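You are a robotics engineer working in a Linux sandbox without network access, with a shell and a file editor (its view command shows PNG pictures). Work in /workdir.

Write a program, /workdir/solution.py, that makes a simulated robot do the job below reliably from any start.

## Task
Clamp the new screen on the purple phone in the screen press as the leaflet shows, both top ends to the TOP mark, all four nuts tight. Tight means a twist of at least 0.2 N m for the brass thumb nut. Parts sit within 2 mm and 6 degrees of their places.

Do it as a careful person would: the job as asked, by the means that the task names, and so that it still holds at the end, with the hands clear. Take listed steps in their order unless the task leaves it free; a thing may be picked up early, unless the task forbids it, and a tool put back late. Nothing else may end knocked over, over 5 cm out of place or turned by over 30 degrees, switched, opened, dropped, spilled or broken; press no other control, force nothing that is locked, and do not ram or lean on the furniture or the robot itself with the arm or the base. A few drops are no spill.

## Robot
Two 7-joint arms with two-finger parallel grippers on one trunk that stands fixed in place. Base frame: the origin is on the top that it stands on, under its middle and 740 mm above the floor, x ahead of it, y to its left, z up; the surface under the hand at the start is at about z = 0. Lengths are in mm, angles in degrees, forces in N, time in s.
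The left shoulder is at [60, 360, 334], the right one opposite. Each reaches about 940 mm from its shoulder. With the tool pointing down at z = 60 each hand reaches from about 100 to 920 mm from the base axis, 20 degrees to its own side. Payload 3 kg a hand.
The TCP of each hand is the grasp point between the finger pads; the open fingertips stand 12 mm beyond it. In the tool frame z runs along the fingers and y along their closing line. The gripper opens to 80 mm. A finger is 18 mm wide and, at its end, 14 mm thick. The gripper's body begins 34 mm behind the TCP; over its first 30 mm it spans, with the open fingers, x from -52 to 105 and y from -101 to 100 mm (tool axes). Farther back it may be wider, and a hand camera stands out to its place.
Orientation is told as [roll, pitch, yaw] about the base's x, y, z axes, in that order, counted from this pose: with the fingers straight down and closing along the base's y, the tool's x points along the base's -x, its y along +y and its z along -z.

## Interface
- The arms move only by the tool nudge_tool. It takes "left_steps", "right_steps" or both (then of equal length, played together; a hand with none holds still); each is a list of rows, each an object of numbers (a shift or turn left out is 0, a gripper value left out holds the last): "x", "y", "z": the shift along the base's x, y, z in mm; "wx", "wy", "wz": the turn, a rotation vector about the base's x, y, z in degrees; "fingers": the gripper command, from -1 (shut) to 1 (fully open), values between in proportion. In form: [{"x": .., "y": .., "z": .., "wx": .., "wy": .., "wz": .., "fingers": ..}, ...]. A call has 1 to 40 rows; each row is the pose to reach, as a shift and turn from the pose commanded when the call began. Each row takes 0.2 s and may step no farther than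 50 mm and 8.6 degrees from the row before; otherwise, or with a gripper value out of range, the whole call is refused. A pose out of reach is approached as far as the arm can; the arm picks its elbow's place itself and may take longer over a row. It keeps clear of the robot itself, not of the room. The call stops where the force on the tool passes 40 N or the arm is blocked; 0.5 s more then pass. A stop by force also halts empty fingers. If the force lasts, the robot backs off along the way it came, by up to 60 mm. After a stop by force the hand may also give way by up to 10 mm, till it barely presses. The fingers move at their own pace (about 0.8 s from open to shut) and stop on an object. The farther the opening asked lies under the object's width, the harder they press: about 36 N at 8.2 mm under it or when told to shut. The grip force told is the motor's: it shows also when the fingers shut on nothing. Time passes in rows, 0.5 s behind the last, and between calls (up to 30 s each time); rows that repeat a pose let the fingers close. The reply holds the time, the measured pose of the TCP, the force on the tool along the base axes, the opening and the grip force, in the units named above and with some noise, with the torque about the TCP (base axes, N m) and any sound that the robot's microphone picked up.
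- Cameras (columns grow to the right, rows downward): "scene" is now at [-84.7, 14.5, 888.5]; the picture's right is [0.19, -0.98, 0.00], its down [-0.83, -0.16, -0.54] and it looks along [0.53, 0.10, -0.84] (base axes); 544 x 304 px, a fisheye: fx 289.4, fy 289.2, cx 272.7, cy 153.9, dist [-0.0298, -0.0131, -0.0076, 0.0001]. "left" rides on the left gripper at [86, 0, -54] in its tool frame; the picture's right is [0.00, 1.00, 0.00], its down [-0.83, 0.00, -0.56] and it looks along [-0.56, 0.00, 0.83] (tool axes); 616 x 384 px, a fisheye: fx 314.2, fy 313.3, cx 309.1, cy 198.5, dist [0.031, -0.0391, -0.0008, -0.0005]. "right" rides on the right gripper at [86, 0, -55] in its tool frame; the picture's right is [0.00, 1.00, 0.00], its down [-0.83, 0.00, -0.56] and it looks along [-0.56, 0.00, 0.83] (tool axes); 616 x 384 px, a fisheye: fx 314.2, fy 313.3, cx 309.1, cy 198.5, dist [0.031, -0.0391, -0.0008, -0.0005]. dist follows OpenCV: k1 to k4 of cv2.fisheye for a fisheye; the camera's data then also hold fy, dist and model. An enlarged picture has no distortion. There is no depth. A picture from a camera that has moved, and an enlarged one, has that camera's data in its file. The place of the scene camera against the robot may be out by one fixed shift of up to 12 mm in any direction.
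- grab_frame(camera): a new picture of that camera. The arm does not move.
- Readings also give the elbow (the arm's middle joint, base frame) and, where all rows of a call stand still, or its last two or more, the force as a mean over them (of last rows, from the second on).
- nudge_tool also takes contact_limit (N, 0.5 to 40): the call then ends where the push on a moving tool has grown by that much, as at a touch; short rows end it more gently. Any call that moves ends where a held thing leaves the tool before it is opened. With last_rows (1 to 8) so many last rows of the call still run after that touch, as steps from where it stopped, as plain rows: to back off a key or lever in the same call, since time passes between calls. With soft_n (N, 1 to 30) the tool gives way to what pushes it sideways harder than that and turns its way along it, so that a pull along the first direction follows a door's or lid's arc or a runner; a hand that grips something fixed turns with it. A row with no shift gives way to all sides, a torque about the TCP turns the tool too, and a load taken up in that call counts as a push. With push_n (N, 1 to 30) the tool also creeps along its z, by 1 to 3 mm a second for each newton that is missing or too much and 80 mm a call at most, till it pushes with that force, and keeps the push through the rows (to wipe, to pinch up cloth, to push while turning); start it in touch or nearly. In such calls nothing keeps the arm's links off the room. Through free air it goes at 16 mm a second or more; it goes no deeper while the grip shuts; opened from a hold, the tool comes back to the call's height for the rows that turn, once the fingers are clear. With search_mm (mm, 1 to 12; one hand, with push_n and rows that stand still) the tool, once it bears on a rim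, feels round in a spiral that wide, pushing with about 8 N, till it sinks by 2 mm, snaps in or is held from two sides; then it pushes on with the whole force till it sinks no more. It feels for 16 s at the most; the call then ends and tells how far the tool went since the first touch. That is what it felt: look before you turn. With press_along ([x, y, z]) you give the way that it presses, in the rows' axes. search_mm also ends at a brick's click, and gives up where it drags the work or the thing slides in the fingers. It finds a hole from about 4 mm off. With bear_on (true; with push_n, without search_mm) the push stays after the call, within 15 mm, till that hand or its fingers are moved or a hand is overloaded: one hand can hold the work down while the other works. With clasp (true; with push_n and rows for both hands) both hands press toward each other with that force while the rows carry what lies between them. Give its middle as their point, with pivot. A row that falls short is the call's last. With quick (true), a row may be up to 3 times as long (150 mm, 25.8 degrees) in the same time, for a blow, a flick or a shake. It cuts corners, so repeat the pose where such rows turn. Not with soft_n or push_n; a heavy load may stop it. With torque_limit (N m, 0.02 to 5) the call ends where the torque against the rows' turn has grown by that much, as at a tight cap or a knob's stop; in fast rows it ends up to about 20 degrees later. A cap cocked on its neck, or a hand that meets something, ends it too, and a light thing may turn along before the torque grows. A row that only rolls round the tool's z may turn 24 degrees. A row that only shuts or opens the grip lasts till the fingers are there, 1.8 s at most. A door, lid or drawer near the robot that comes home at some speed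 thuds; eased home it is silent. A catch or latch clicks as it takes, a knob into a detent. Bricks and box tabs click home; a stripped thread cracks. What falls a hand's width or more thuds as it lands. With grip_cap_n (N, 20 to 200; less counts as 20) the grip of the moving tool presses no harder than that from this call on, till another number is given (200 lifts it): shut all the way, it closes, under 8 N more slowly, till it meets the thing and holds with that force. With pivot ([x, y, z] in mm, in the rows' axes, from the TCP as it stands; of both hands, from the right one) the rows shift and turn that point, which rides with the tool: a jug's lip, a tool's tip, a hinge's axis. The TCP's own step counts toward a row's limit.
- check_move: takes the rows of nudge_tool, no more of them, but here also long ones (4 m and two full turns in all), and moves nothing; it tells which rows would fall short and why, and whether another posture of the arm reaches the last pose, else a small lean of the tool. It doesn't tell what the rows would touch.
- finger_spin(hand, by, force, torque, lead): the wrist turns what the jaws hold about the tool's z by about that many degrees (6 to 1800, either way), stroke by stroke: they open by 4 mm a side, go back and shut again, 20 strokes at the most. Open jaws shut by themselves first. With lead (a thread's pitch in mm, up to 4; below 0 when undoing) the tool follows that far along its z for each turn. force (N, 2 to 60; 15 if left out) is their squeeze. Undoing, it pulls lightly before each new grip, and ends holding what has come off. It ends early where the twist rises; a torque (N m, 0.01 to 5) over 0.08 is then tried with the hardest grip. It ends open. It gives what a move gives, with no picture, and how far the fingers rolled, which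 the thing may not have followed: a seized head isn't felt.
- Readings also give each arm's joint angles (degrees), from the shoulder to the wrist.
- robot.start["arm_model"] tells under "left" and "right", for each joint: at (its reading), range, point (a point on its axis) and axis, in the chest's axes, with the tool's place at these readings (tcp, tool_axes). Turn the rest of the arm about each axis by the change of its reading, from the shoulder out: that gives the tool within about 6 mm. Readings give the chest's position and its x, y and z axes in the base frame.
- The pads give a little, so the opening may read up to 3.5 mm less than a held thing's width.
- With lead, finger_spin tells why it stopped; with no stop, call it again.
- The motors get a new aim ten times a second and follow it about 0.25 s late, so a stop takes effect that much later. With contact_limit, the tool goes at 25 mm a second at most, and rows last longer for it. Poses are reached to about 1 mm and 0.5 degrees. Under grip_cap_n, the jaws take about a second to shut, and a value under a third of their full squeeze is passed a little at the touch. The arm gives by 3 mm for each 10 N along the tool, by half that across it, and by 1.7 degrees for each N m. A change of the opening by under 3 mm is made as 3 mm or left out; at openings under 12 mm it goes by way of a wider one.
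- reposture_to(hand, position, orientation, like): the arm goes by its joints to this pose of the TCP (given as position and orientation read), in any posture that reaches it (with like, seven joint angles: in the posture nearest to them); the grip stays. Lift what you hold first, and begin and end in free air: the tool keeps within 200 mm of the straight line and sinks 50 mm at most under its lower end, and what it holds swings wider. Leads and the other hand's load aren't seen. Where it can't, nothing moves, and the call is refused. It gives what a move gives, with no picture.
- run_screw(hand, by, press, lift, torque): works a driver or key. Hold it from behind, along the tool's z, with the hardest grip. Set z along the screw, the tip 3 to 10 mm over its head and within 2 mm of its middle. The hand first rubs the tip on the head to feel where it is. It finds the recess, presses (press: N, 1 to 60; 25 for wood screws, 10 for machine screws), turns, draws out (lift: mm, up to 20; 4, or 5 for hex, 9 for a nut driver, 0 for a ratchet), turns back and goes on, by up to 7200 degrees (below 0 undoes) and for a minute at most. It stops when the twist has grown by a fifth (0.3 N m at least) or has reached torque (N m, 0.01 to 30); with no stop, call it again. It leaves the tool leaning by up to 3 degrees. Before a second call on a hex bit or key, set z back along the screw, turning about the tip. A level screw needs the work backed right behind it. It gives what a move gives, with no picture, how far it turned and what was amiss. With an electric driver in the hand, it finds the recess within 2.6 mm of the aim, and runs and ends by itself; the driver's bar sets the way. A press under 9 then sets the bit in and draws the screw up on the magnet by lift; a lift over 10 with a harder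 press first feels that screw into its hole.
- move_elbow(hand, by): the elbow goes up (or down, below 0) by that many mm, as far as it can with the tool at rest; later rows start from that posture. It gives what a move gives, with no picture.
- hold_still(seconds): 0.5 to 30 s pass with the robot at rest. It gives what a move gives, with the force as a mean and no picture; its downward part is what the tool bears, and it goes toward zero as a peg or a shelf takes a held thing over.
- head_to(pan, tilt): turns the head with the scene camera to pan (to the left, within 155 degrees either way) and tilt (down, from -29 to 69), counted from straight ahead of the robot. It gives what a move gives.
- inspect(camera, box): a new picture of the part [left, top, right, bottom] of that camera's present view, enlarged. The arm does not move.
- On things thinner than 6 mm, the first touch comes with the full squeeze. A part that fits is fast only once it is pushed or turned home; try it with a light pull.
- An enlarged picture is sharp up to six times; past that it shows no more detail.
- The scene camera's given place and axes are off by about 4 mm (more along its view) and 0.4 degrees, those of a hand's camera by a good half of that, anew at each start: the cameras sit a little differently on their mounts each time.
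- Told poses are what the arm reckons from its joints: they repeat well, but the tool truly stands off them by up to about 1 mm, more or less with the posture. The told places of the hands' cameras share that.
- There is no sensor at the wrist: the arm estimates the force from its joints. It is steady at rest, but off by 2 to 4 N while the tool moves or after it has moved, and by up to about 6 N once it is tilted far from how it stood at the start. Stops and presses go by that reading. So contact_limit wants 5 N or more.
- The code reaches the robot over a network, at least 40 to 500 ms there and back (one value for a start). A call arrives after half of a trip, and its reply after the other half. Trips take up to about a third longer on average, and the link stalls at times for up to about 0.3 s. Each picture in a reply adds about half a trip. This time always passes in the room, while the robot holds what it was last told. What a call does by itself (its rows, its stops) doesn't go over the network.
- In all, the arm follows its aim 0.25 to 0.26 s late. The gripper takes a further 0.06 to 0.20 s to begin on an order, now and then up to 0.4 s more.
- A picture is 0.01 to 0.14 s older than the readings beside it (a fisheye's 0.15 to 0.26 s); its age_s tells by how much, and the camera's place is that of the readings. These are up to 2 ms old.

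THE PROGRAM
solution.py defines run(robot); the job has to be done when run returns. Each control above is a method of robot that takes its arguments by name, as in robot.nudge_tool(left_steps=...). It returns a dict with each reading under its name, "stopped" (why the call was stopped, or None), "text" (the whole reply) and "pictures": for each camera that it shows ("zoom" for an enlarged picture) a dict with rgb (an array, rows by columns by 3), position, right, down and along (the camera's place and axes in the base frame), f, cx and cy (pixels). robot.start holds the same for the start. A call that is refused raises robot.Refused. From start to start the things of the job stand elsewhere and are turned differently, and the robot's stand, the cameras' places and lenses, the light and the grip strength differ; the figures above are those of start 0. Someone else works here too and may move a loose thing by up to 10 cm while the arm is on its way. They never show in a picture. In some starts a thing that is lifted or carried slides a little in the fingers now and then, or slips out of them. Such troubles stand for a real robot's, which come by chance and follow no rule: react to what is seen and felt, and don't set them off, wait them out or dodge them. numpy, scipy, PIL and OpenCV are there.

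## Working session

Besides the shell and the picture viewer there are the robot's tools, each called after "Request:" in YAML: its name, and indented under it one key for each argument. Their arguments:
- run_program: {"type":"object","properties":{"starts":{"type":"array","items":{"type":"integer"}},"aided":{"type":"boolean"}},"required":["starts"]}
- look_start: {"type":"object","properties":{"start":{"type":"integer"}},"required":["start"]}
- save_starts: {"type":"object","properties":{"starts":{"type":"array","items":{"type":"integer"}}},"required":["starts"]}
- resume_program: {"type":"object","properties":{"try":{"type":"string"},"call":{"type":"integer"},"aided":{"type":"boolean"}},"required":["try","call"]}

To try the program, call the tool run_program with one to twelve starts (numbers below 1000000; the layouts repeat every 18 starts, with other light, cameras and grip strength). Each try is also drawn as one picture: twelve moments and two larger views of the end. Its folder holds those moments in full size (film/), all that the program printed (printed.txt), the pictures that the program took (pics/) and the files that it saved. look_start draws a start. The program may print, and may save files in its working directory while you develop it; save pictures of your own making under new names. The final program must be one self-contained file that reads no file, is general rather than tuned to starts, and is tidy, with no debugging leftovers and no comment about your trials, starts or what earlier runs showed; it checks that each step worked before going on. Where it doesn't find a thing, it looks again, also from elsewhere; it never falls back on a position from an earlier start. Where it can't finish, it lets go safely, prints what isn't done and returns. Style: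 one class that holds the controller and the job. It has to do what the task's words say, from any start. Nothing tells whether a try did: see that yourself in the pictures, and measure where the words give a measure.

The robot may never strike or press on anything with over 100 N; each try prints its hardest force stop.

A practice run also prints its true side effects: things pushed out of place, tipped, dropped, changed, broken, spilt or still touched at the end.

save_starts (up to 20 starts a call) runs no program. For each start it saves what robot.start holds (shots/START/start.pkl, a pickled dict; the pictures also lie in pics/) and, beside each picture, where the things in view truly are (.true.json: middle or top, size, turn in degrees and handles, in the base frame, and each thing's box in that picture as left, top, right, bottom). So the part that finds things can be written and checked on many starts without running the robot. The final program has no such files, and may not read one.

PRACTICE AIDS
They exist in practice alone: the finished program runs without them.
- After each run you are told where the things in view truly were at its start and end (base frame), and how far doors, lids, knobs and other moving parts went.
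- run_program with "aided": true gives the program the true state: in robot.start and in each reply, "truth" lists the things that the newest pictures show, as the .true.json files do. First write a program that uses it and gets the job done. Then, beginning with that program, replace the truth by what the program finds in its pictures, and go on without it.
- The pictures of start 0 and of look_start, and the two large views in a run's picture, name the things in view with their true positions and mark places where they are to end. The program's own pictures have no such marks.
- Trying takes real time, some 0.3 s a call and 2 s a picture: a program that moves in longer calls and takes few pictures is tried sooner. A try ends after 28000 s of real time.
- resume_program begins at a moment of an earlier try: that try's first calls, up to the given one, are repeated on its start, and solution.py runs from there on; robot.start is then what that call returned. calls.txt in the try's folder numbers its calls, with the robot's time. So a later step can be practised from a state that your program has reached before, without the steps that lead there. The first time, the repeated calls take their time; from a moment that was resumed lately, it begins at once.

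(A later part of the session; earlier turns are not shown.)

```bash
cd /workdir && grep -c reposture runs/026_start6/log.txt; sed -n 1,420p job.py
```

```text
0
from vis import *
# ------------------------------------------------------------------------------------ hands and arms

HANDS = {'left': 1, 'right': -1}
DOWN = turn(y=180)
TIP = 12.3  # the fingertips stand this far beyond the TCP
ELBOW_SPAN = -465, 415  # the range of y in which an elbow is clear of what stands beside the table
STRETCH = 20  # the most rows that are played between two looks at the elbow


def tool_pose(place, yaw=0., pitch=0., roll=0.):
    return shift(*place) @ turn(z=yaw) @ turn(y=pitch) @ turn(x=roll) @ DOWN


def raised(pose, by):
    return moved(pose, UP * by)


def raised_solid(solid, by):
    return raised(solid[0], by), *solid[1:]


def backed(pose, by):
    return pose @ shift(z=-by)


def grip_width(kind, grasp):
    return SIZE[kind][2 if abs(grasp[2, 1]) > 0.7 else 1]


def yaw_and_lean(pose):
    lean = unit(np.cross(-UP, pose[:3, 2])) * angle(-UP, pose[:3, 2])
    return heading(-(turn(*-lean) @ pose)[:3, 0]), lean


def make_arm(start, hand):
    """An arm as it stands at the joint angles 'at': a point and the axis of each joint, and the tool's pose."""
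    model, chest = start['arm_model'][hand], shift(*start['chest position'])
    return SimpleNamespace(at=np.array(model['at']), range=np.array(model['range']), points=apply(chest, model['point']),
                           axes=unit(model['axis']), tool=chest @ pose_of(model['tcp'], model['tool_axes']))


def arm_joints(arm, angles):
    """The points and axes of the joints, and the tool's pose, at other joint angles."""
    pose, points, axes = np.eye(4), [], []
    for point, axis, change in zip(arm.points, arm.axes, angles - arm.at):
        points.append(apply(pose, point))
        axes.append(pose[:3, :3] @ axis)
        pose = pose @ shift(*point) @ turn(*axis * change) @ shift(*-point)
    return np.array(points), np.array(axes), pose @ arm.tool


def tracked(arm, angles, goal, swing=0):
    """The joint angles at a pose nearby, reached by their least turns; swing turns them further, round the resting tool."""
    for idle_turn in (swing, 0, 0)[:2 + bool(swing)]:
        points, axes, tool = arm_joints(arm, angles)
        rates = np.c_[np.cross(axes, place_of(tool) - points) / 300, axes].T
        miss = np.r_[np.degrees(place_of(goal) - place_of(tool)) / 300, rotation_between(tool, goal)]
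        idle = np.linalg.svd(rates)[2][-1]
        angles = (angles + rates.T @ np.linalg.solve(rates @ rates.T + 1e-4 * np.eye(6), miss)
                  + idle_turn * idle * np.sign(np.linalg.det(np.r_[rates, [idle]])))
    return angles


def elbow_of(arm, angles):
    """Where the elbow is, and by how many degrees it is swung away from its highest place."""
    shoulder, elbow, wrist = arm_joints(arm, angles)[0][[1, 3, 4]]
    return elbow, angle(*np.cross(wrist - shoulder, [UP, elbow - shoulder]))


def elbow_room(arm, angles):
    """How far a posture is from bringing the elbow near the walls, the post or the table, or a joint beyond its range."""
    (elbow, swivel), joints = elbow_of(arm, angles), np.abs(angles - arm.range.mean(1)) - np.ptp(arm.range, axis=1) / 2
    return min(elbow[1] - ELBOW_SPAN[0], ELBOW_SPAN[1] - elbow[1], distance(POST, elbow) - 85, 75 - swivel, 12 - 2 * joints.max())


def postures(arm, angles, poses, least_room, swing=0):
    """The joint angles at each of the poses in turn, for as long as the elbow has room."""
    course = itertools.accumulate(poses, lambda last, pose: tracked(arm, last, pose, swing), initial=angles)
    return list(itertools.takewhile(lambda posture: elbow_room(arm, posture) > least_room, course))[1:]


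@functools.cache
def hand_balls(opening):
    """The hand as small balls (x, y, z, radius) in the tool frame."""
    balls = [grid(np.linspace(-9, 9, 5), side * (opening / 2 + np.linspace(0, np.interp(z, (-22, -6), (26, 14)), 4)), [z], 2 * (z < -6))
             for side in (-1, 1) for z in (TIP, 7, 2, -3, -9, -15, -22, -29)]
    balls += [grid(np.linspace(-20, 20, 5), np.linspace(-96, 96, 21), [-39], 5),
              grid((-22, 22), np.linspace(-92, 92, 11), (-60, -90), 10),
              grid((-47, -36), (-11, 0, 11), (-45, -60, -75), 5)]
    balls += [grid([x], (-14, 0, 14), [z], 6) for x, z in ((92, -53), (98, -60), (104, -68), (92, -75), (80, -60), (60, -75))]
    balls += [grid([x * np.cos(a)], [x * np.sin(a)], [z], 25) for a in np.arange(12) * np.pi / 6
              for x, z in ((65, -125), (30, -170), (45, -215), (30, -260))]
    return np.concatenate(balls)


def finger_solids(pose, opening):
    return [box((-9, 9), side * (opening / 2 + np.array([0.5, out])), zs, 0, pose)
            for side in (-1, 1) for out, zs in ((14, (-6, TIP)), (24, (-34, -6)))]


def crowding(gap):
    """What a narrow gap adds to the cost of a plan."""
    return np.interp(gap, (0, 1.4, 3, 8), (4, 1, 0.3, 0)) if gap > 0.4 else np.inf


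def overhang(kind, grasp, pose):
    """How far the fingertips reach below a part that they hold in a pose."""
    return height_span(kind, pose)[0] - min(apply(pose @ grasp, (x, 0, TIP))[2] for x in (-9, 9))


# ------------------------------------------------------------------------------------------- the job

# The steps of the leaflet: each part, and the seat of its middle in the press's frame.
STEPS = ([('phone', shift(z=4)), ('screen', shift(z=9)), ('pad', shift(z=15))]
         + [('sleeve', shift(x, y, PLATE_TOP + 11)) for x, y in STUDS]
         + [('bar', shift(x, 0, PLATE_TOP + 27) @ turn(z=90)) for x in (38, -38)]
         + [('washer', shift(x, y, PLATE_TOP + 33.5)) for x, y in STUDS]
         + [('nut', shift(x, y, PLATE_TOP + 42.5)) for x, y in STUDS])
# How high over a part's underside the fingertips may end, the best first.
TIP_HEIGHT = {'phone': (1.5,), 'screen': (-0.8, 0.5), 'pad': (2, 5, 7.5), 'sleeve': (11, 15), 'bar': (2, 5, 7.5),
              'washer': (-1, 0.8), 'nut': (3, 7, 10.5)}
# The pitches of the tool, and its places along the part, with which a part can be put in its seat.
DIRECT_GRASPS = {'phone': ((0, 12, -12), (0, 12, -12, 21, -21)), 'screen': ((0,), (0, 12, -12, 21, -21)),
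                 'pad': ((0, 15, -15, 30), (0, 20, -20)), 'sleeve': ((0, 15, -15, 30), (0,)), 'nut': ((0,), (0,)),
                 'bar': ((0, 15, -15, 30, -30), (0, 20, -20, 38, -38)), 'washer': ((0, 12, -12, 18, -18, 25, -25), (0,))}
PARKED = {'left': tool_pose((370, 365, 630)), 'right': tool_pose((370, -360, 660))}
THIN = ('screen', 'washer')  # where these lie on a bare top, the fingertips feel down to it
NUT_GRIP = 8.5  # the height of the TCP over the middle of a nut that it turns
JAW_GAP = 3.5  # between each open finger and the part
TABLE_TOP = box((-300, 900), (-900, 900), (-200, 0))
TABLE = (290, 0), (350, 560)  # the middle and the half sizes of the area that is searched
SPOTS = [np.array([x, y, 10]) for y in (-420, -250, -80, 80, 250, 420) for x in (200, 410)]  # where the hands search
TRAVEL_FLOOR = 34  # no loose part stands higher
TRIES = 20


def hover(plan):
    """The two poses through which a hand comes in to take a part, and the lift that clears the part's neighbours."""
    pose = plan.part.pose @ plan.grasp
    lift = max(height_span(plan.part.kind, plan.part.pose)[1] + 6, TRAVEL_FLOOR) + TIP + 3 - pose[2, 3]
    return backed(pose, lift / -pose[2, 2] + 8), backed(pose, lift), lift


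class ScreenClamping:
    """Steers the two arms and does the job. A step that fails raises RuntimeError and is tried again."""

    def __init__(self, robot):
        self.robot, self.reading = robot, dict(robot.start)
        self.lens = {name: make_camera(picture) for name, picture in robot.start['pictures'].items()}
        self.aim = {hand: self.tool(hand) for hand in HANDS}  # the commanded poses, from which rows are counted
        self.mount = {hand: inverse(self.tool(hand)) @ self.lens[hand].pose for hand in HANDS}
        self.arms = {hand: make_arm(robot.start, hand) for hand in HANDS}
        self.shoulder = {hand: arm.points[1] for hand, arm in self.arms.items()}
        self.mount_error = {hand: np.eye(4) for hand in HANDS}
        self.scene_error = np.eye(4)
        self.press = self.mat = self.leaflet = None  # the mat's frame is that of the press as first seen
        self.press_seen_by = {}
        self.parts, self.ribs = [], []
        self.laid_out = {}  # where a kind of part has lain on its ribs
        self.dragged = []  # the ways in which the part that is wanted has been drawn so far
        self.snags = []  # where the fingertips have met something that is not known otherwise
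        self.barred = {hand: [] for hand in HANDS}  # poses that the arm has turned out not to reach
        self.hand = None  # the hand at work; the other one is parked
        self.held = self.grasp = None  # the part in it, and the tool's pose in that part's frame
        self.press_lost = False
        self.troubles = 0  # how often the present step has gone wrong; each time its part is looked at from another side
        self.unsure = False  # whether a part may have come to lie in its seat unseen

    # -------------------------------------------------------------------------------------- controls

    def call(self, control, **arguments):
        reply = getattr(self.robot, control)(**arguments)
        self.reading.update(reply)
        return reply

    def tool(self, hand=None):
        hand = hand or self.hand
        roll, pitch, yaw = self.reading[hand + '_orientation']
        return tool_pose(self.reading[hand + '_position'], yaw, pitch, roll)

    def opening(self):
        return self.reading[self.hand + '_grip_width']

    def joints(self):
        return np.array(self.reading[self.hand + '_joint angles'])

    def rows(self, poses, **extra):
        start, rotation, rows = self.aim[self.hand], np.zeros(3), []
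        for pose in poses:
            short = rotation_between(start, pose)
            rotation = min((short, short - 360 * unit(short)), key=lambda way: np.linalg.norm(way - rotation))
            step = map(float, (*place_of(pose) - place_of(start), *rotation))
            rows.append(dict(zip(('x', 'y', 'z', 'wx', 'wy', 'wz'), step), **extra))
        return {self.hand + '_steps': rows}

    def follow(self, poses, opening=None, **options):
        """Moves the tool through the poses; returns why it was stopped, if it was."""
        fingers = {} if opening is None else {'fingers': min(opening / 40 - 1, 1.)}
        stopped = self.call('nudge_tool', **self.rows(poses, **fingers), **options)['stopped']
        way = [self.aim[self.hand], *poses]
        self.aim[self.hand] = self.tool() if stopped else poses[-1]
        if stopped and "row's line" in stopped:
            line_of_rows = [moved(a, share * (b - a)[:3, 3]) for a, b in zip(way, poses) for share in np.linspace(0, 1, 20)]
            self.aim[self.hand] = min(line_of_rows, key=lambda pose: np.linalg.norm((pose - self.tool())[:3, 3]))
        return stopped

    def set_fingers(self, opening, **options):
        return self.follow([self.aim[self.hand]], opening, **options)

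    def zoom(self, name, place, radius):
        """An enlarged picture round a place."""
        lens = self.lens[name] if name == 'scene' else posed(self.lens[name], self.tool(name) @ self.mount[name])
        size = np.array(lens.image.shape[1::-1])
        half = min(radius * lens.focus[0] / np.linalg.norm(place - place_of(lens.pose)), size[1] / 2)
        middle = np.clip(project(lens, place), half, size - half)
        camera = make_camera(self.call('inspect', camera=name, box=[int(v) for v in (*middle - half, *middle + half)])['pictures']['zoom'])
        return posed(camera, self.scene_error @ camera.pose if name == 'scene' else camera.pose @ self.mount_error[name])

    # ---------------------------------------------------------------------------- the room, as known

    def floor_at(self, place):
        return MAT_TOP if distance(mat_solid(self.mat), np.r_[place[:2], 1.5]) < 0 else 0

    def underside(self, part):
        return max(height_span(part.kind, part.pose)[0], self.floor_at(place_of(part.pose)))

    def things(self, without=None):
        """The solids that stand on the table, apart from the robot."""
        solids = [] if self.leaflet is None else [leaflet_solid(self.leaflet)]
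        if self.press is not None:
            solids += press_solids(self.press)
        return solids + [part_solid(part.kind, part.pose) for part in self.parts if part is not without and part is not self.held]

    def obstacles(self, without=None):
        solids = self.things(without) + self.ribs + self.snags + ROBOT_FEET + ROBOT_UPRIGHTS + [TABLE_TOP]
        return solids if self.mat is None else solids + [mat_solid(self.mat), *peg_solids(self.mat)]

    def seated_solids(self, but_colour=None):
        return [part_solid(part.kind, part.pose) for part in self.parts if part.seated and COLOUR[part.kind] != but_colour]

    def supports(self, kind):
        """The solids that a part may have come to lie on."""
        others = [part_solid(part.kind, part.pose) for part in self.parts if part.seated or part.kind != kind and part.pose[2, 2] > 0.99]
        return press_solids(self.press) + others + self.ribs + [mat_solid(self.mat), *peg_solids(self.mat)]

    def at_press(self, part, within):
        return distance(press_solids(self.press)[0], place_of(part.pose) * (1, 1, 0)) < within

    def floors(self, kind, near, place):
        """The heights on which a part at a place may rest; from afar its ribs cannot be told from the mat."""
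        heights = {RIB_TOP} if kind in RIBS else set()
        if near or not heights:
            heights.add(self.floor_at(place))
        for solid in press_solids(self.press)[:1] + self.seated_solids():
            if distance(solid, np.r_[place[:2], solid[0][2, 3]]) < 20:
                heights.add(round(top_of(solid), 1))
        return sorted(heights)

    # --------------------------------------------------------------------------------------- motion

    def arm_bearing(self, hand, pose):
        """The direction in which the arm points, and the yaw of the tool counted on from the middle of the wrist's range."""
        bearing = heading(apply(pose, (0, 0, -207)) - self.shoulder[hand])
        middle = bearing - 45 * HANDS[hand]
        return bearing, middle, wrap(yaw_and_lean(pose)[0] - middle)

    def arm_shape(self, hand, pose):
        """With the elbow up: how far the wrist is from the shoulder, and how far the upper arm leans forward."""
        outward = np.cross(np.cross(pose[:3, 2], turn(z=self.arm_bearing(hand, pose)[0])[:3, 0]), pose[:3, 2])
        wrist = apply(pose, (0, 0, -207)) - 88 * unit(outward) - self.shoulder[hand]
        span = np.clip(np.linalg.norm(wrist), 70, 719)
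        return span, angle(wrist, UP) - np.degrees(np.arccos(np.clip((span ** 2 - 47600) / (653 * span), -1, 1))) - 14.6

    def strain(self, hand, pose, turning=False):
        """How near its limits the arm is in a pose: 0 at ease, 1 and over beyond them."""
        (bearing, _, twist), (span, lean) = self.arm_bearing(hand, pose), self.arm_shape(hand, pose)
        beside = np.linalg.norm((apply(pose, (0, 0, -250)) - self.shoulder[hand] * (1, -1, 1))[:2])  # from the other shoulder
        fold = 30 if turning else 60 if hand == 'left' else 110  # a tightly folded arm does not turn a nut on the spot
        strains = [(abs(twist) - 100) / 55, (span - 640) / 76, (300 - span) / fold, (235 - beside) / 60]
        if hand == 'left':  # its elbow swings out toward the wall where the upper arm leans back
            strains.append(316 * np.sin(np.radians(lean)) * np.sin(np.radians(bearing)) / 45)
        return max(0, *strains)

    def between(self, start, goal, step=40, twist=8):
        """The poses on the straight way, turning as the wrist's range allows."""
        ends = [np.r_[place_of(pose), sum(self.arm_bearing(self.hand, pose)[1:]), yaw_and_lean(pose)[1]] for pose in (start, goal)]
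        way = ends[1] - ends[0]
        count = int(max(np.linalg.norm(way[:3]) / step, np.hypot(way[3], np.linalg.norm(way[4:]) * 1.1) / twist)) + 1
        return [shift(*p[:3]) @ turn(*p[4:]) @ turn(z=p[3]) @ DOWN for p in np.linspace(*ends, count + 1)[1:]]

    def moving_balls(self):
        """The hand with what it holds, or with the room that it takes in opening."""
        load = part_balls(self.held.kind, inverse(self.grasp)) if self.held else hand_balls(80)
        return np.concatenate([hand_balls(round(self.opening())), load])

    def next_stretch(self, angles, start, poses):
        """The postures through which the elbow should swing at the start, and those at the next poses while it has room."""
        arm, free = self.arms[self.hand], clearance([start], self.moving_balls(), self.obstacles()) > 7
        least, swings, best = min(0 if free else -15, elbow_room(arm, angles) - 1), [[]], ([], [])
        for way in (-25, 25) * int(free):
            swing = postures(arm, angles, [start] * 8, least, way)
            swings += [swing[:count + 1] for count in range(len(swing))]
        for swing in sorted(swings, key=lambda swing: elbow_of(arm, [angles, *swing][-1])[1] + 20 * bool(swing)):
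            if len(best[1]) < len(poses[:STRETCH]):
                best = max(best, (swing, postures(arm, [angles, *swing][-1], poses[:STRETCH], least)), key=lambda way: len(way[1]))
        return best

    def in_reach(self, poses):
        """Whether the arm can follow the poses, with room for its elbow."""
        angles, done = self.joints(), 0
        while done < len(poses):
            _, ahead = self.next_stretch(angles, [self.aim[self.hand], *poses][done], poses[done:])
            if not ahead:
                return False
            angles, done = ahead[-1], done + len(ahead)
        picked = [poses[i] for i in np.unique(np.linspace(0, len(poses) - 1, 40).round().astype(int))]
        return self.hand + ' hand would fall short' not in self.robot.check_move(**self.rows(picked))

    def routes(self, goal):
        """Ways to the goal that keep clear of everything known, the simplest first."""
        start, balls = self.aim[self.hand], self.moving_balls()
        solids = self.obstacles() + [raised_solid(TABLE_TOP, TRAVEL_FLOOR)]
        hub = np.array([390, -40 * HANDS[self.hand], 160])
        stops = [start, raised(start, max(130 - start[2, 3], 1)), moved(start, hub - place_of(start)),
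                 moved(goal, hub - place_of(goal)), raised(goal, max(130 - goal[2, 3], 1)), goal]
        margin = min(8, *[clearance([pose], balls, solids) - 1 for pose in (start, goal)])
        limit = max(1, self.strain(self.hand, start) + 0.05)

        @functools.cache
        def leg(i, j):
            poses = self.between(stops[i], stops[j], 15, 6)
            return max(self.strain(self.hand, pose) for pose in poses) < limit and clearance(poses, balls, solids) >= margin

        for count in range(5):
            for vias in itertools.combinations(range(1, 5), count):
                legs = list(zip((0, *vias), (*vias, 5)))
                if all(leg(*ends) for ends in legs):
                    yield [pose for i, j in legs for pose in self.between(stops[i], stops[j])]

    def mind_elbow(self, poses=()):
        """Swings the elbow up, or to where it has room for the poses; returns how many of them may be played from there."""
        pose, arm = self.aim[self.hand], self.arms[self.hand]
        swing, ahead = self.next_stretch(self.joints(), pose, poses or [pose])
        orientation = Rotation.from_matrix((pose @ DOWN)[:3, :3]).as_euler('xyz', degrees=True)
        with contextlib.suppress(self.robot.Refused):
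            for posture in swing:
                if self.call('reposture_to', hand=self.hand, position=place_of(pose).tolist(),
                             orientation=orientation.tolist(), like=posture.tolist())['stopped']:
                    raise RuntimeError('the %s elbow does not swing' % self.hand)
        return len(postures(arm, self.joints(), poses[:len(ahead)], min(-15, elbow_room(arm, self.joints()) - 1)))

    def play(self, poses, opening=None):
        left = list(poses)
        while left:
            count = self.mind_elbow(left) if len(poses) > 4 else len(poses)
            if not count:
                raise RuntimeError('the %s elbow has no room' % self.hand)
            stopped = self.follow(left[:count] + left[-1:] * 2 * (count >= len(left)), opening)
            del left[:count]
            if stopped:
                raise RuntimeError('a move was ' + stopped)
        lag = place_of(self.tool()) - place_of(poses[-1])
        if np.linalg.norm(lag) > 6:
            raise RuntimeError('the arm fell short')
        if len(poses) > 3:  # after a longer free move the tool stands close to its aim, so the record of that is set right
            self.aim[self.hand] = moved(poses[-1], 0.4 * lag, 0.4 * rotation_between(poses[-1], self.tool()))

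    def try_travel(self, goal, opening=None, then=()):
        """Goes to the goal and on through further poses, if there is a way; returns whether there was."""
        self.mind_elbow()
        for poses in itertools.islice(self.routes(goal), 4):
            if self.in_reach([*poses, *then]):
                self.play([*poses, *then], opening)
                return True
        return False

    def travel(self, goal, opening=None, then=(), bound_for=None):
        """Goes to the goal and on; where there is no way, the pose that the hand is bound for is barred."""
        if not self.try_travel(goal, opening, then):
            self.barred[self.hand] += [] if bound_for is None else [bound_for]
            raise RuntimeError('there is no free way for the %s hand' % self.hand)

    def glide(self, goal, step=20):
        self.play(self.between(self.aim[self.hand], goal, step))

    def feel_down(self, goal, step=2., force=8):
        """Goes slowly to the goal, unless something is touched; returns the height that is left."""
        poses = self.between(self.aim[self.hand], goal, step)
        for first in range(0, len(poses), 40):
            if self.follow(poses[first:first + 40], contact_limit=force):
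                break
        return self.tool()[2, 3] - goal[2, 3]

    def gate(self):
        """The pose through which the hand leaves and enters its parking place."""
        return tool_pose((460, self.shoulder[self.hand][1], 270))

    def park(self):
        if self.hand:
            self.travel(self.gate())
            self.glide(PARKED[self.hand], 45)
            self.mind_elbow()
            self.hand = None

    def use(self, hand):
        if hand != self.hand:
            self.park()
            self.hand = hand
            self.glide(self.gate(), 45)

    # --------------------------------------------------------------------------------------- seeing

    def overview(self, pan):
        """Pictures of the whole table from the head."""
        self.park()
        self.call('head_to', pan=pan, tilt=66)
        self.lens['scene'] = make_camera(self.call('grab_frame', camera='scene')['pictures']['scene'])
        return [self.zoom('scene', np.array([290, y, 0]), 275) for y in (0, 260, -260)]
```

```bash
cd /workdir && sed -n 420,800p job.py
```

```text
    def get_bearings(self):
        """Finds the press, the leaflet and the parts."""
        for self.hand in sorted(HANDS, key=lambda hand: -abs(self.tool(hand)[1, 3])):
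            self.park()
        for pan in (0, 15, -15):
            cameras = self.overview(pan)
            found = [hit for camera in cameras for hit in detect(camera, 'press', *TABLE)]
            leaflet, score = locate(self.lens['scene'], 'leaflet', [shift(500) @ turn(z=yaw) for yaw in range(-12, 13, 3)],
                                    220, (20, 20, 1, .5, .5, 5))
            if found and score > SEEN:
                break
        else:
            raise RuntimeError('the press or the leaflet is not to be seen')
        seen = levelled(max(found, key=lambda hit: hit[1])[0])
        self.leaflet, self.press = leaflet, seen
        self.calibrate('right')
        self.press = self.mat = self.press_seen_by['right']
        self.scene_error = self.press @ inverse(seen @ turn(z=180 * (self.press[:3, 0] @ seen[:3, 0] < 0)))
        cameras = [posed(camera, self.scene_error @ camera.pose) for camera in cameras]
        leaflet = moved(self.scene_error @ leaflet, -UP * self.scene_error[2, 3])
        self.leaflet = fit(cameras, 'leaflet', leaflet, 8, (20, 20, .5, .3, .3, 5))[0]
        for camera in cameras:
            self.take_stock(camera, *TABLE)
        return True

    def calibrate(self, hand):
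        """Looks at the press from three sides, to measure it and how the hand's camera really sits."""
        self.use(hand)
        cameras, presses = [], []
        above = tool_pose(place_of(self.press) + (0, 0, 125))
        middle = self.arm_bearing(hand, above)[1]
        for twists in ((-85, -60, -40), (0, 15, -15), (85, 60, 40)):
            if not any(self.try_travel(moved(above, rotation=UP * (middle + twist)), 80) for twist in twists):
                continue
            camera = self.zoom(hand, place_of(self.press), 115)
            guesses = [shift(*self.press[:2, 3], BED_TOP + z) @ turn(z=heading(self.press[:3, 0]) + yaw)
                       for z in (-5, 0, 5) for yaw in (-2, 0, 2)]
            press, score = locate(camera, 'press', guesses, 25, (10, 10, 10, 2, 2, 3), self.seated_solids())
            if score > SEEN:
                cameras.append(camera)
                presses.append(press)
        if len(cameras) < 2:
            raise RuntimeError('the %s hand does not see the press' % hand)
        error, press = hand_eye(cameras, presses, self.seated_solids())
        if not self.press_seen_by:
            press = press @ max((np.eye(4), turn(z=180)), key=lambda way: sum(map(lettering, cameras, presses @ way)))
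        self.mount_error[hand], self.press_seen_by[hand] = error, press

    def use_calibrated(self, hand):
        if hand not in self.press_seen_by:
            self.calibrate(hand)
        self.use(hand)

    def occluders(self, near):
        fingers = finger_solids(self.tool(), self.opening()) if near else []
        return [leaflet_solid(self.leaflet), *ROBOT_FEET, *press_solids(self.press), *self.seated_solids(), *fingers]

    def take_stock(self, camera, centre, half):
        """Brings the list of loose parts up to date from a picture; returns those that it shows."""
        near = place_of(camera.pose)[2] < 500
        occluders = self.occluders(near)
        for kind in ('phone', 'screen', 'pad', 'bar', 'nut', 'sleeve', 'washer'):
            if not self.wanted(kind):
                continue
            floors = functools.partial(self.floors, kind, near)
            bed = [box((-59, 59), (-26, 26), (-1, 0), 0, self.press)] * (kind in ('screen', 'washer'))
            carriers = press_solids(self.press)[:1] + self.seated_solids(COLOUR[kind]) * int(near)
            hits = detect(camera, kind, centre, half, floors, occluders + bed, carriers)
            for part in self.loose(kind) if near else ():
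                place = place_of(part.pose)
                if in_view(camera, place, occluders):
                    part.score *= 0.7
                    if all(np.linalg.norm(place - place_of(pose)) > 4 or score < SURE for pose, score in hits):
                        hits.append(locate(camera, kind, [part.pose], 10, NEAR, occluders))
                        hits.append(find_part(camera, kind, place, 10, heading(part.pose[:3, 0]) + YAWS, floors(place), occluders))
            for pose, score in sorted(hits, key=lambda hit: hit[1]):
                if score > (SURE if near else SEEN):
                    self.note(kind, pose, score, camera)
            occluders += [part_solid(kind, part.pose) for part in self.loose(kind) if kind not in ROUND or part.camera is camera]
        return [part for part in self.parts if part.camera is camera]

    def note(self, kind, pose, score, camera):
        """Enters a sighting in the list of parts, which keeps the surest of each kind."""
        near = place_of(camera.pose)[2] < 500
        pose, floors = in_order(camera, kind, pose, near), self.floors(kind, near, place_of(pose))
        pose = at_rest(camera, kind, pose, floors, self.supports(kind)) if near else on_floor(camera, kind, pose, floors, 25)
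        twins = [part for part in self.parts if part.kind == kind and np.linalg.norm((part.pose - pose)[:2, 3]) < 13]
        if any(twin.seated or twin.score > score and not near for twin in twins):
            return
        for twin in twins:
            self.forget(twin)
        self.parts.append(SimpleNamespace(kind=kind, pose=pose, score=score + 0.1 * near, seated=False, camera=camera))
        for part in sorted(self.loose(kind), key=lambda part: -part.score)[self.wanted(kind):]:
            self.forget(part)
        if near and pose[2, 3] < RIB_TOP:  # no rib can be where a part lies that low
            self.ribs = [rib for rib in self.ribs if distance(rib, place_of(pose)) > 4]
        if near and kind in RIBS and abs(height_span(kind, pose)[0] - RIB_TOP) < 0.1:
            (places, x, y), foot = RIBS[kind], moved(self.mat, (*(pose - self.mat)[:2, 3], -BED_TOP))
            self.laid_out[kind] = pose
            ribs = [box((along - x, along + x), (-y, y), (0, RIB_TOP), 0, foot) for along in places]
            self.ribs = [old for old in self.ribs if all(np.linalg.norm((old[0] - new[0])[:2, 3]) > 15 for new in ribs)] + ribs

    def wanted(self, kind):
        return sum(step[0] == kind for step in STEPS) - sum(part.kind == kind and part.seated for part in self.parts)

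    def loose(self, kind):
        return [part for part in self.parts if part.kind == kind and not part.seated and part is not self.held]

    def forget(self, part):
        self.parts = [other for other in self.parts if other is not part]

    def viewpoints(self, hand, place, height, like=None):
        """Poses from which a hand's camera looks at a place, the easiest and clearest first."""
        found, spots = [], place + circle(8, 2, 6)[:, 0]
        around = [solid for solid in self.things() if 1 < distance(solid, place) < 90]
        for yaw, (pitch, roll) in itertools.product(range(0, 360, 15), ((0, 0), (20, 0), (-20, 0), (0, 20), (0, -20), (40, 0))):
            pose = tool_pose(place, yaw, pitch, roll) @ shift(z=-height)
            strain = self.strain(hand, pose)
            if strain < 1:
                away = 0 if like is None else np.linalg.norm(rotation_between(like, pose)) / 90
                blocked = hidden(spots, place_of(pose @ self.mount[hand]), around).mean()
                found.append((strain ** 2 + away + np.hypot(pitch, roll) / 30 + 4 * blocked, pose))
        balls, solids = hand_balls(80), self.obstacles()
        return (pose for _, pose in sorted(found, key=lambda item: item[0]) if clearance([pose], balls, solids) > 8)

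    def look_at(self, place, height, radius, like=None):
        """A picture of a place by the hand at work."""
        for pose in itertools.islice(self.viewpoints(self.hand, place, height, like), 0, 24, 3):
            if self.try_travel(pose, 80):
                return self.zoom(self.hand, place, radius)
        raise RuntimeError('the %s hand finds no place to look from' % self.hand)

    def examine(self, part, like):
        """Looks closely at a loose part and its neighbours; returns the part as it lies now."""
        place, (height, radius) = place_of(part.pose), (95, 60) if part.kind in ROUND else (120, 90)
        camera = self.look_at(place, height, radius, moved(like, rotation=UP * 100 * self.troubles))
        for other in sorted(self.take_stock(camera, place, 1.3 * radius), key=lambda other: np.linalg.norm(place_of(other.pose) - place)):
            if other.kind == part.kind and np.linalg.norm(place_of(other.pose) - place) < 25:
                return other
        self.forget(part)
        self.look_around(place)
        raise RuntimeError('the %s is not where it was' % part.kind)

    def look_around(self, place):
        self.take_stock(self.look_at(place, 190, 150, self.tool()), place, 190)

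    def easier_hand(self, place, turning=False):
        return min(HANDS, key=lambda hand: min(self.strain(hand, tool_pose(place, yaw), turning) for yaw in range(0, 360, 45))
                   + 0.3 * (hand != self.hand))

    def search(self, kind):
        """Looks for a kind of part from the head, and then from the hands, spot by spot."""
        for part in self.parts:
            part.score *= 0.8
        for pan in (0, -25, 25):
            for camera in self.overview(pan):
                self.take_stock(camera, *TABLE)
            if self.loose(kind):
                return
        self.use_calibrated(self.easier_hand(place_of(self.press) + 100 * UP))
        self.look_for(kind, place_of(self.press), np.arange(0, 180, 6))
        for place in SPOTS:
            if not self.loose(kind):
                self.use_calibrated(self.easier_hand(place + 100 * UP))
                with contextlib.suppress(RuntimeError):
                    self.look_around(place)
        if not self.loose(kind):
            raise RuntimeError('no %s is to be found' % kind)

    # ------------------------------------------------------------------------------------- planning

    def room_for(self, kind, grasp, pose, solids):
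        """The least gap that the hand has at a part, coming in open, shutting on it or lifting it."""
        tool, width = pose @ grasp, grip_width(kind, grasp)
        poses = [tool, raised(tool, 15), raised(tool, 40)] + [backed(tool, by) for by in (15, 40) if tool[2, 2] > -0.99]
        pads = grid(np.linspace(-9, 9, 5), (2 - width / 2, width / 2 - 2), [TIP], -0.5)
        return clearance(poses, hand_balls(width + 2 * JAW_GAP), solids) if clearance([tool], pads, solids) > 0.4 else 0

    def is_barred(self, hand, pose):
        marks = (0, 0, -250), (0, 100, -50)
        return any(np.abs(apply(pose, marks) - apply(other, marks)).max() < 12 for other in self.barred[hand])

    def plans(self, part, options, direct=False, hands=HANDS):
        """The options (cost, grasp, where the part may be put) that a hand has room and reach for, the cheapest first."""
        solids, queue, order = self.obstacles(part), [], itertools.count()

        def offer(cost, check, *choice):
            if cost < np.inf:
                heapq.heappush(queue, (cost, next(order), check, choice))

        def effort(hand, pose, lift, turning=False):
            strain = max(self.strain(hand, pose, turning), self.strain(hand, raised(pose, lift)))
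            return strain ** 2 if strain < 1 else np.inf

        def check_pick(cost, hand, grasp, targets):
            if self.held or not self.is_barred(hand, part.pose @ grasp):
                gap = 15 if self.held else self.room_for(part.kind, grasp, part.pose, solids)
                offer(cost + crowding(gap), choose_targets, hand, grasp, targets)

        def choose_targets(cost, hand, grasp, targets):
            for target in targets:
                twist = angle(target[:3, :3] @ grasp[:3, 0], part.pose[:3, :3] @ grasp[:3, 0])
                offer(cost + effort(hand, target @ grasp, 70, direct and part.kind == 'nut') + twist / 2000, check_put, hand, grasp, target)

        def check_put(cost, hand, grasp, target):
            gap = self.room_for(part.kind, grasp, raised(target, max(overhang(part.kind, grasp, target) + 0.5, 1.5)), solids)
            offer(cost + crowding(gap), None, hand, grasp, target)

        for hand, (cost, grasp, targets) in itertools.product(hands, options):
            change = 0.4 * (hand != self.hand) + 0.4 * (hand not in self.press_seen_by)
            offer(cost + change + (0 if self.held else effort(hand, part.pose @ grasp, 45)), check_pick, hand, grasp, targets)
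        while queue:
            cost, _, check, choice = heapq.heappop(queue)
            if check:
                check(cost, *choice)
                continue
            hand, grasp, target = choice
            if not self.is_barred(hand, target @ grasp) and (self.held or not self.is_barred(hand, part.pose @ grasp)):
                yield SimpleNamespace(cost=cost, part=part, hand=hand, grasp=grasp, target=target, direct=direct)

    def grasps(self, kind, pitches, offsets, on_edge=False):
        """(cost, grasp) for the ways to take a part from its upper side."""
        height = SIZE[kind][1 if on_edge else 2]
        tips = (height - 7,) if on_edge else TIP_HEIGHT[kind]
        for (rank, tip), yaw, pitch, along in itertools.product(
                enumerate(tips), range(0, 360, 15 if kind in ROUND else 180), pitches, offsets):
            corner = 9 * np.sin(np.radians(abs(pitch))) * (kind != 'washer' or rank > 0)  # beside a rib it may hang lower
            z = tip - height / 2 + TIP * np.cos(np.radians(pitch)) + corner
            yield 0.8 * rank + abs(pitch) / 15 + abs(along) / 30, tool_pose((along, 0, z), yaw, pitch)

    def side_grasps(self, part):
        """(cost, grasp) for the ways to take a round part that does not stand upright, with the jaws level."""
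        pose, floor = part.pose, self.underside(part)
        for spin, pitch, tip in itertools.product(range(0, 360, 30 if pose[2, 2] < -0.98 else 180), range(-50, 51, 4), (1.2, 3.5, 6.5)):
            tool = tool_pose(place_of(pose), heading(pose[:3, 1]) - 90 + spin, pitch)
            depth = (floor + tip + 9 * abs(tool[2, 0]) - pose[2, 3]) / -tool[2, 2] + TIP
            if depth < TIP - 2:
                yield abs(pitch) / 60 + tip - 1.2, inverse(pose) @ backed(tool, max(depth, 3))

    def direct_plans(self, part, seat):
        """Plans by which the part goes straight to its seat."""
        kind, grasps = part.kind, []
        step = 30 if kind in ROUND else 360 if kind in MARKINGS else 180
        targets = [self.press @ seat @ turn(z=yaw) for yaw in range(0, 360, step)]
        if part.pose[2, 2] > 0.7:
            grasps = self.grasps(kind, *DIRECT_GRASPS[kind])
        elif kind == 'nut':
            grasps = [(cost + 5 + 3 * grasp[2, 2], grasp) for cost, grasp in self.side_grasps(part) if grasp[2, 2] < -0.25]
        return self.plans(part, [(cost, grasp, targets) for cost, grasp in grasps], True)

    def free_places(self, part, lean):
        """Poses in which a part may be set down in the open, leaning so (a turn in its own frame)."""
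        solids = self.things(part) + self.ribs + peg_solids(self.mat) + ROBOT_FEET
        spots = apply(self.mat, list(itertools.product(range(-300, 301, 15), range(-180, 166, 15), [6 - BED_TOP])))
        room = np.min([distance(solid, spots) for solid in solids], 0)
        merit = np.minimum(room, 55) - 0.08 * np.linalg.norm(spots - (380, 0, 0), axis=1)
        edge, poses, used = distance(mat_solid(self.mat @ shift(z=5)), spots * (1, 1, 0) + UP * 6.5), [], []
        merit[(room < SIZE[part.kind][1] / 2 + 10) | (edge > 0) & (edge < SIZE[part.kind][1] / 2 + 10)] = -np.inf
        for spot in spots[np.argsort(-merit)[:np.isfinite(merit).sum()]]:
            if len(used) < 6 and all(np.linalg.norm(spot - other) > 70 for other in used):
                floor = self.floor_at(spot)
                for yaw in range(0, 360, 30):
                    pose = shift(*spot[:2], floor - height_span(part.kind, lean)[0]) @ turn(z=yaw) @ lean
                    balls = part_balls(part.kind, pose)
                    inside = distance(mat_solid(self.mat), balls[:, :3] * (1, 1, 0) + UP * 1.5) < 0
                    if (inside == (floor > 0)).all() and clearance([np.eye(4)], balls, solids) > 8:
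                        poses.append(pose)
                        used += [spot] * (not used or used[-1] is not spot)
        return poses

    def resting_places(self, part):
        """Poses in which a part may be laid flat and taken up again; a phone or a screen goes back on its ribs."""
        kind, solids, home = part.kind, self.obstacles(part), self.laid_out.get(part.kind)
        plain = [grasp for cost, grasp in self.grasps(kind, (0,), (0,)) if cost < 1][::2]
        places = [home] if kind in MARKINGS and home is not None else []
        places = [home for home in places if clearance([home], part_balls(kind, np.eye(4)), self.things(part)) > 5]
        return [pose for pose in places + self.free_places(part, np.eye(4))
                if any(self.room_for(kind, grasp, pose, solids) > 0.4 for grasp in plain)]

    def tilting_options(self, part, lean, spots, offsets=(0,)):
        """(cost, grasp, targets) for the ways to take a round part by its side and set it down at the spots."""
        for (cost, grasp), offset in itertools.product(self.side_grasps(part), offsets) if spots else ():
            grasp = shift(z=offset) @ grasp
            spin = min((turn(z=way - heading(grasp[:3, 1])) for way in (90, -90)), key=lambda spin: (spots[0] @ spin @ grasp)[2, 2])
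            if self.room_for(part.kind, grasp, spots[0] @ spin, [raised_solid(TABLE_TOP, -1.5)]) > 0:
                yield cost + lean / 10 + abs(offset) / 8, grasp, np.array(spots) @ spin

    def round_options(self, part):
        """Ways to set down a round part that does not stand upright: nearer to upright, or else as it lies in a handier place."""
        kind, pose, solids = part.kind, part.pose, self.obstacles(part)
        tilt, floor = angle(pose[:3, 2], UP), self.underside(part)
        rests = [(90, 1)] if tilt > 130 else [(0, 1), (180, -1)] if kind == 'sleeve' else [(0, 1)]
        leans = (0, 5, 10, 15) if tilt > 130 else (0, 20, 35, 50) if kind == 'washer' else (0, 7, 14, 20)
        options = [option for (rest, way), lean in itertools.product(rests, leans)
                   for option in self.tilting_options(part, lean, self.free_places(part, turn(y=rest + way * lean)))]
        righting = [grasp for _, grasp, _ in sorted(options, key=lambda option: option[0])[:8]]

        def handy(spot):
            return any(min(self.strain(hand, spot @ grasp) for hand in HANDS) < 0.7 and self.room_for(kind, grasp, spot, solids) > 3
                       for grasp in righting)

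        spots = [spot for spot in self.free_places(part, turn(y=tilt)) if np.linalg.norm((spot - pose)[:2, 3]) > 30]
        spots = list(filter(handy, spots)) or spots
        options += [(cost + 5, *rest) for cost, *rest in self.tilting_options(part, 0, spots, (0, 4, -4) if kind == 'sleeve' else (0,))]
        if kind == 'sleeve':  # by its ends
            for way, pitch, aside in itertools.product((90, 270), (0, 15, -15, 30), (0, 4, -4)):
                tool = tool_pose((*pose[:2, 3], floor + 1.5 + TIP + 9 * abs(np.sin(np.radians(pitch)))), heading(pose[:3, 2]) + way, pitch)
                options.append((5 + abs(pitch) / 30 + abs(aside) / 8, inverse(pose) @ tool @ shift(x=aside), spots))
        return options

    def staging_plans(self, part):
        """Plans by which a part that lies badly is set down in the open, so that it comes to rest as it should."""
        kind, pose, options = part.kind, part.pose, []
        offsets = (0,) if kind in ROUND else (0, 22, -22, 44, -44) + (58, -58) * (kind == 'bar')
        if kind in ROUND and pose[2, 2] < 0.9:
            options = self.round_options(part)
        elif kind in ('bar', 'pad') and pose[2, 2] < 0.7:
            side = turn(x=90 * np.sign(pose[2, 1]))
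            for roll in (34, 31):
                targets = [target for way in (1, -1) for target in self.free_places(part, side @ turn(x=way * roll))]
                options += [(cost + 34 - roll, inverse(side) @ grasp, targets)
                            for cost, grasp in self.grasps(kind, (0, 15, -15, 30), offsets, True)]
        if pose[2, 2] > 0.7:
            targets = self.resting_places(part)
            options += [(cost, grasp, targets) for cost, grasp in self.grasps(kind, (0, 15, -15, 30, -30, 42, -42), offsets)]
        return self.plans(part, [(cost + 5, grasp, targets) for cost, grasp, targets in options])

    def plans_for(self, part, seat):
        yield from self.direct_plans(part, seat)
        yield from self.staging_plans(part)

    def feasible(self, plan):
        """Asks the robot whether the arm at work reaches the poses of a plan, and bars one that it does not."""
        pick, put = plan.part.pose @ plan.grasp, plan.target @ plan.grasp
        for pose, above in [(pick, hover(plan)[0])] * (not self.held) + [(put, raised(put, 70))]:
            down_and_up = self.between(above, pose, 25) + self.between(pose, raised(pose, 50), 25)
            if not any(self.in_reach(way + down_and_up) for way in itertools.islice(self.routes(above), 2)):
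                self.barred[plan.hand].append(pose)
                return False
        return True

    # ------------------------------------------------------------------------------------- handling

    def sight_again(self, part):
        """Checks from just above a part that it still lies there, and measures it from both pictures."""
        kind, free = part.kind, 0.02 if part.kind in ROUND else 1.5
        camera = self.zoom(self.hand, place_of(part.pose), 0.6 * SIZE[kind][0] + 20)
        hiding = finger_solids(self.tool(), self.opening()) + self.things(part)
        pose, _ = fit([part.camera, camera], kind, part.pose, 3.5, (3, 3, 3, free, free, free), hiding)
        if fit([camera], kind, pose, 1.5, (1, 1, .3, .1, .1, .3), hiding)[1] < 0.45:
            raise RuntimeError('the %s has moved' % kind)
        part.pose = at_rest(part.camera, kind, pose, self.floors(kind, True, place_of(pose)), self.supports(kind))
        return part.pose

    def pick(self, plan):
        part, (above, near, top) = plan.part, hover(plan)
        self.travel(above, grip_width(part.kind, plan.grasp) + 2 * JAW_GAP, [near], part.pose @ plan.grasp)
        pose = self.sight_again(part) @ plan.grasp
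        overlap = height_span(part.kind, part.pose)[1] - apply(pose, (0, 0, TIP))[2]
        deeper = 1.5 * (part.kind in THIN and clearance([backed(pose, -1.5)], hand_balls(round(self.opening())), self.supports(part.kind)) < -0.3)
        if self.feel_down(backed(pose, -deeper), 2) - deeper > max(2, overlap - 8.5):
            self.snags += [box((-7, 7), side * (self.opening() / 2 + np.array([3, 12])), (TIP, TIP + 2), 0, self.tool()) for side in (-1, 1)]
            raise RuntimeError('a finger met something beside the ' + part.kind)
        self.snags, self.dragged = [], []
        for _ in range(3):  # fingertips that rub on the mat may be stopped on their way
            if not self.set_fingers(0, grip_cap_n=22 if part.kind in ('screen', 'pad') else 200):
                break
        self.held, self.grasp = part, inverse(part.pose) @ self.tool()
        self.check_grip()
        over_studs = BED_TOP + STUD_TOP + 8 - height_span(part.kind, part.pose)[0]
        self.glide(raised(pose, max(top + 10, over_studs * self.at_press(part, SIZE[part.kind][0] / 3))), 10)

    def drag_out(self, part):
        """Draws a part that the fingers cannot get round toward the open, with the shut fingertips pressed on it."""
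        kind, solids, body = part.kind, self.obstacles(part), part_balls(part.kind, raised(part.pose, 1.5))
        flat = moved(levelled(part.pose), UP * (self.underside(part) + SIZE[kind][2] / 2 + 3 - part.pose[2, 3]))
        grasps = [grasp for cost, grasp in self.grasps(kind, (0,), (0,)) if cost == 0][:12:2]

        def merit(way):
            spot = moved(flat, way)
```

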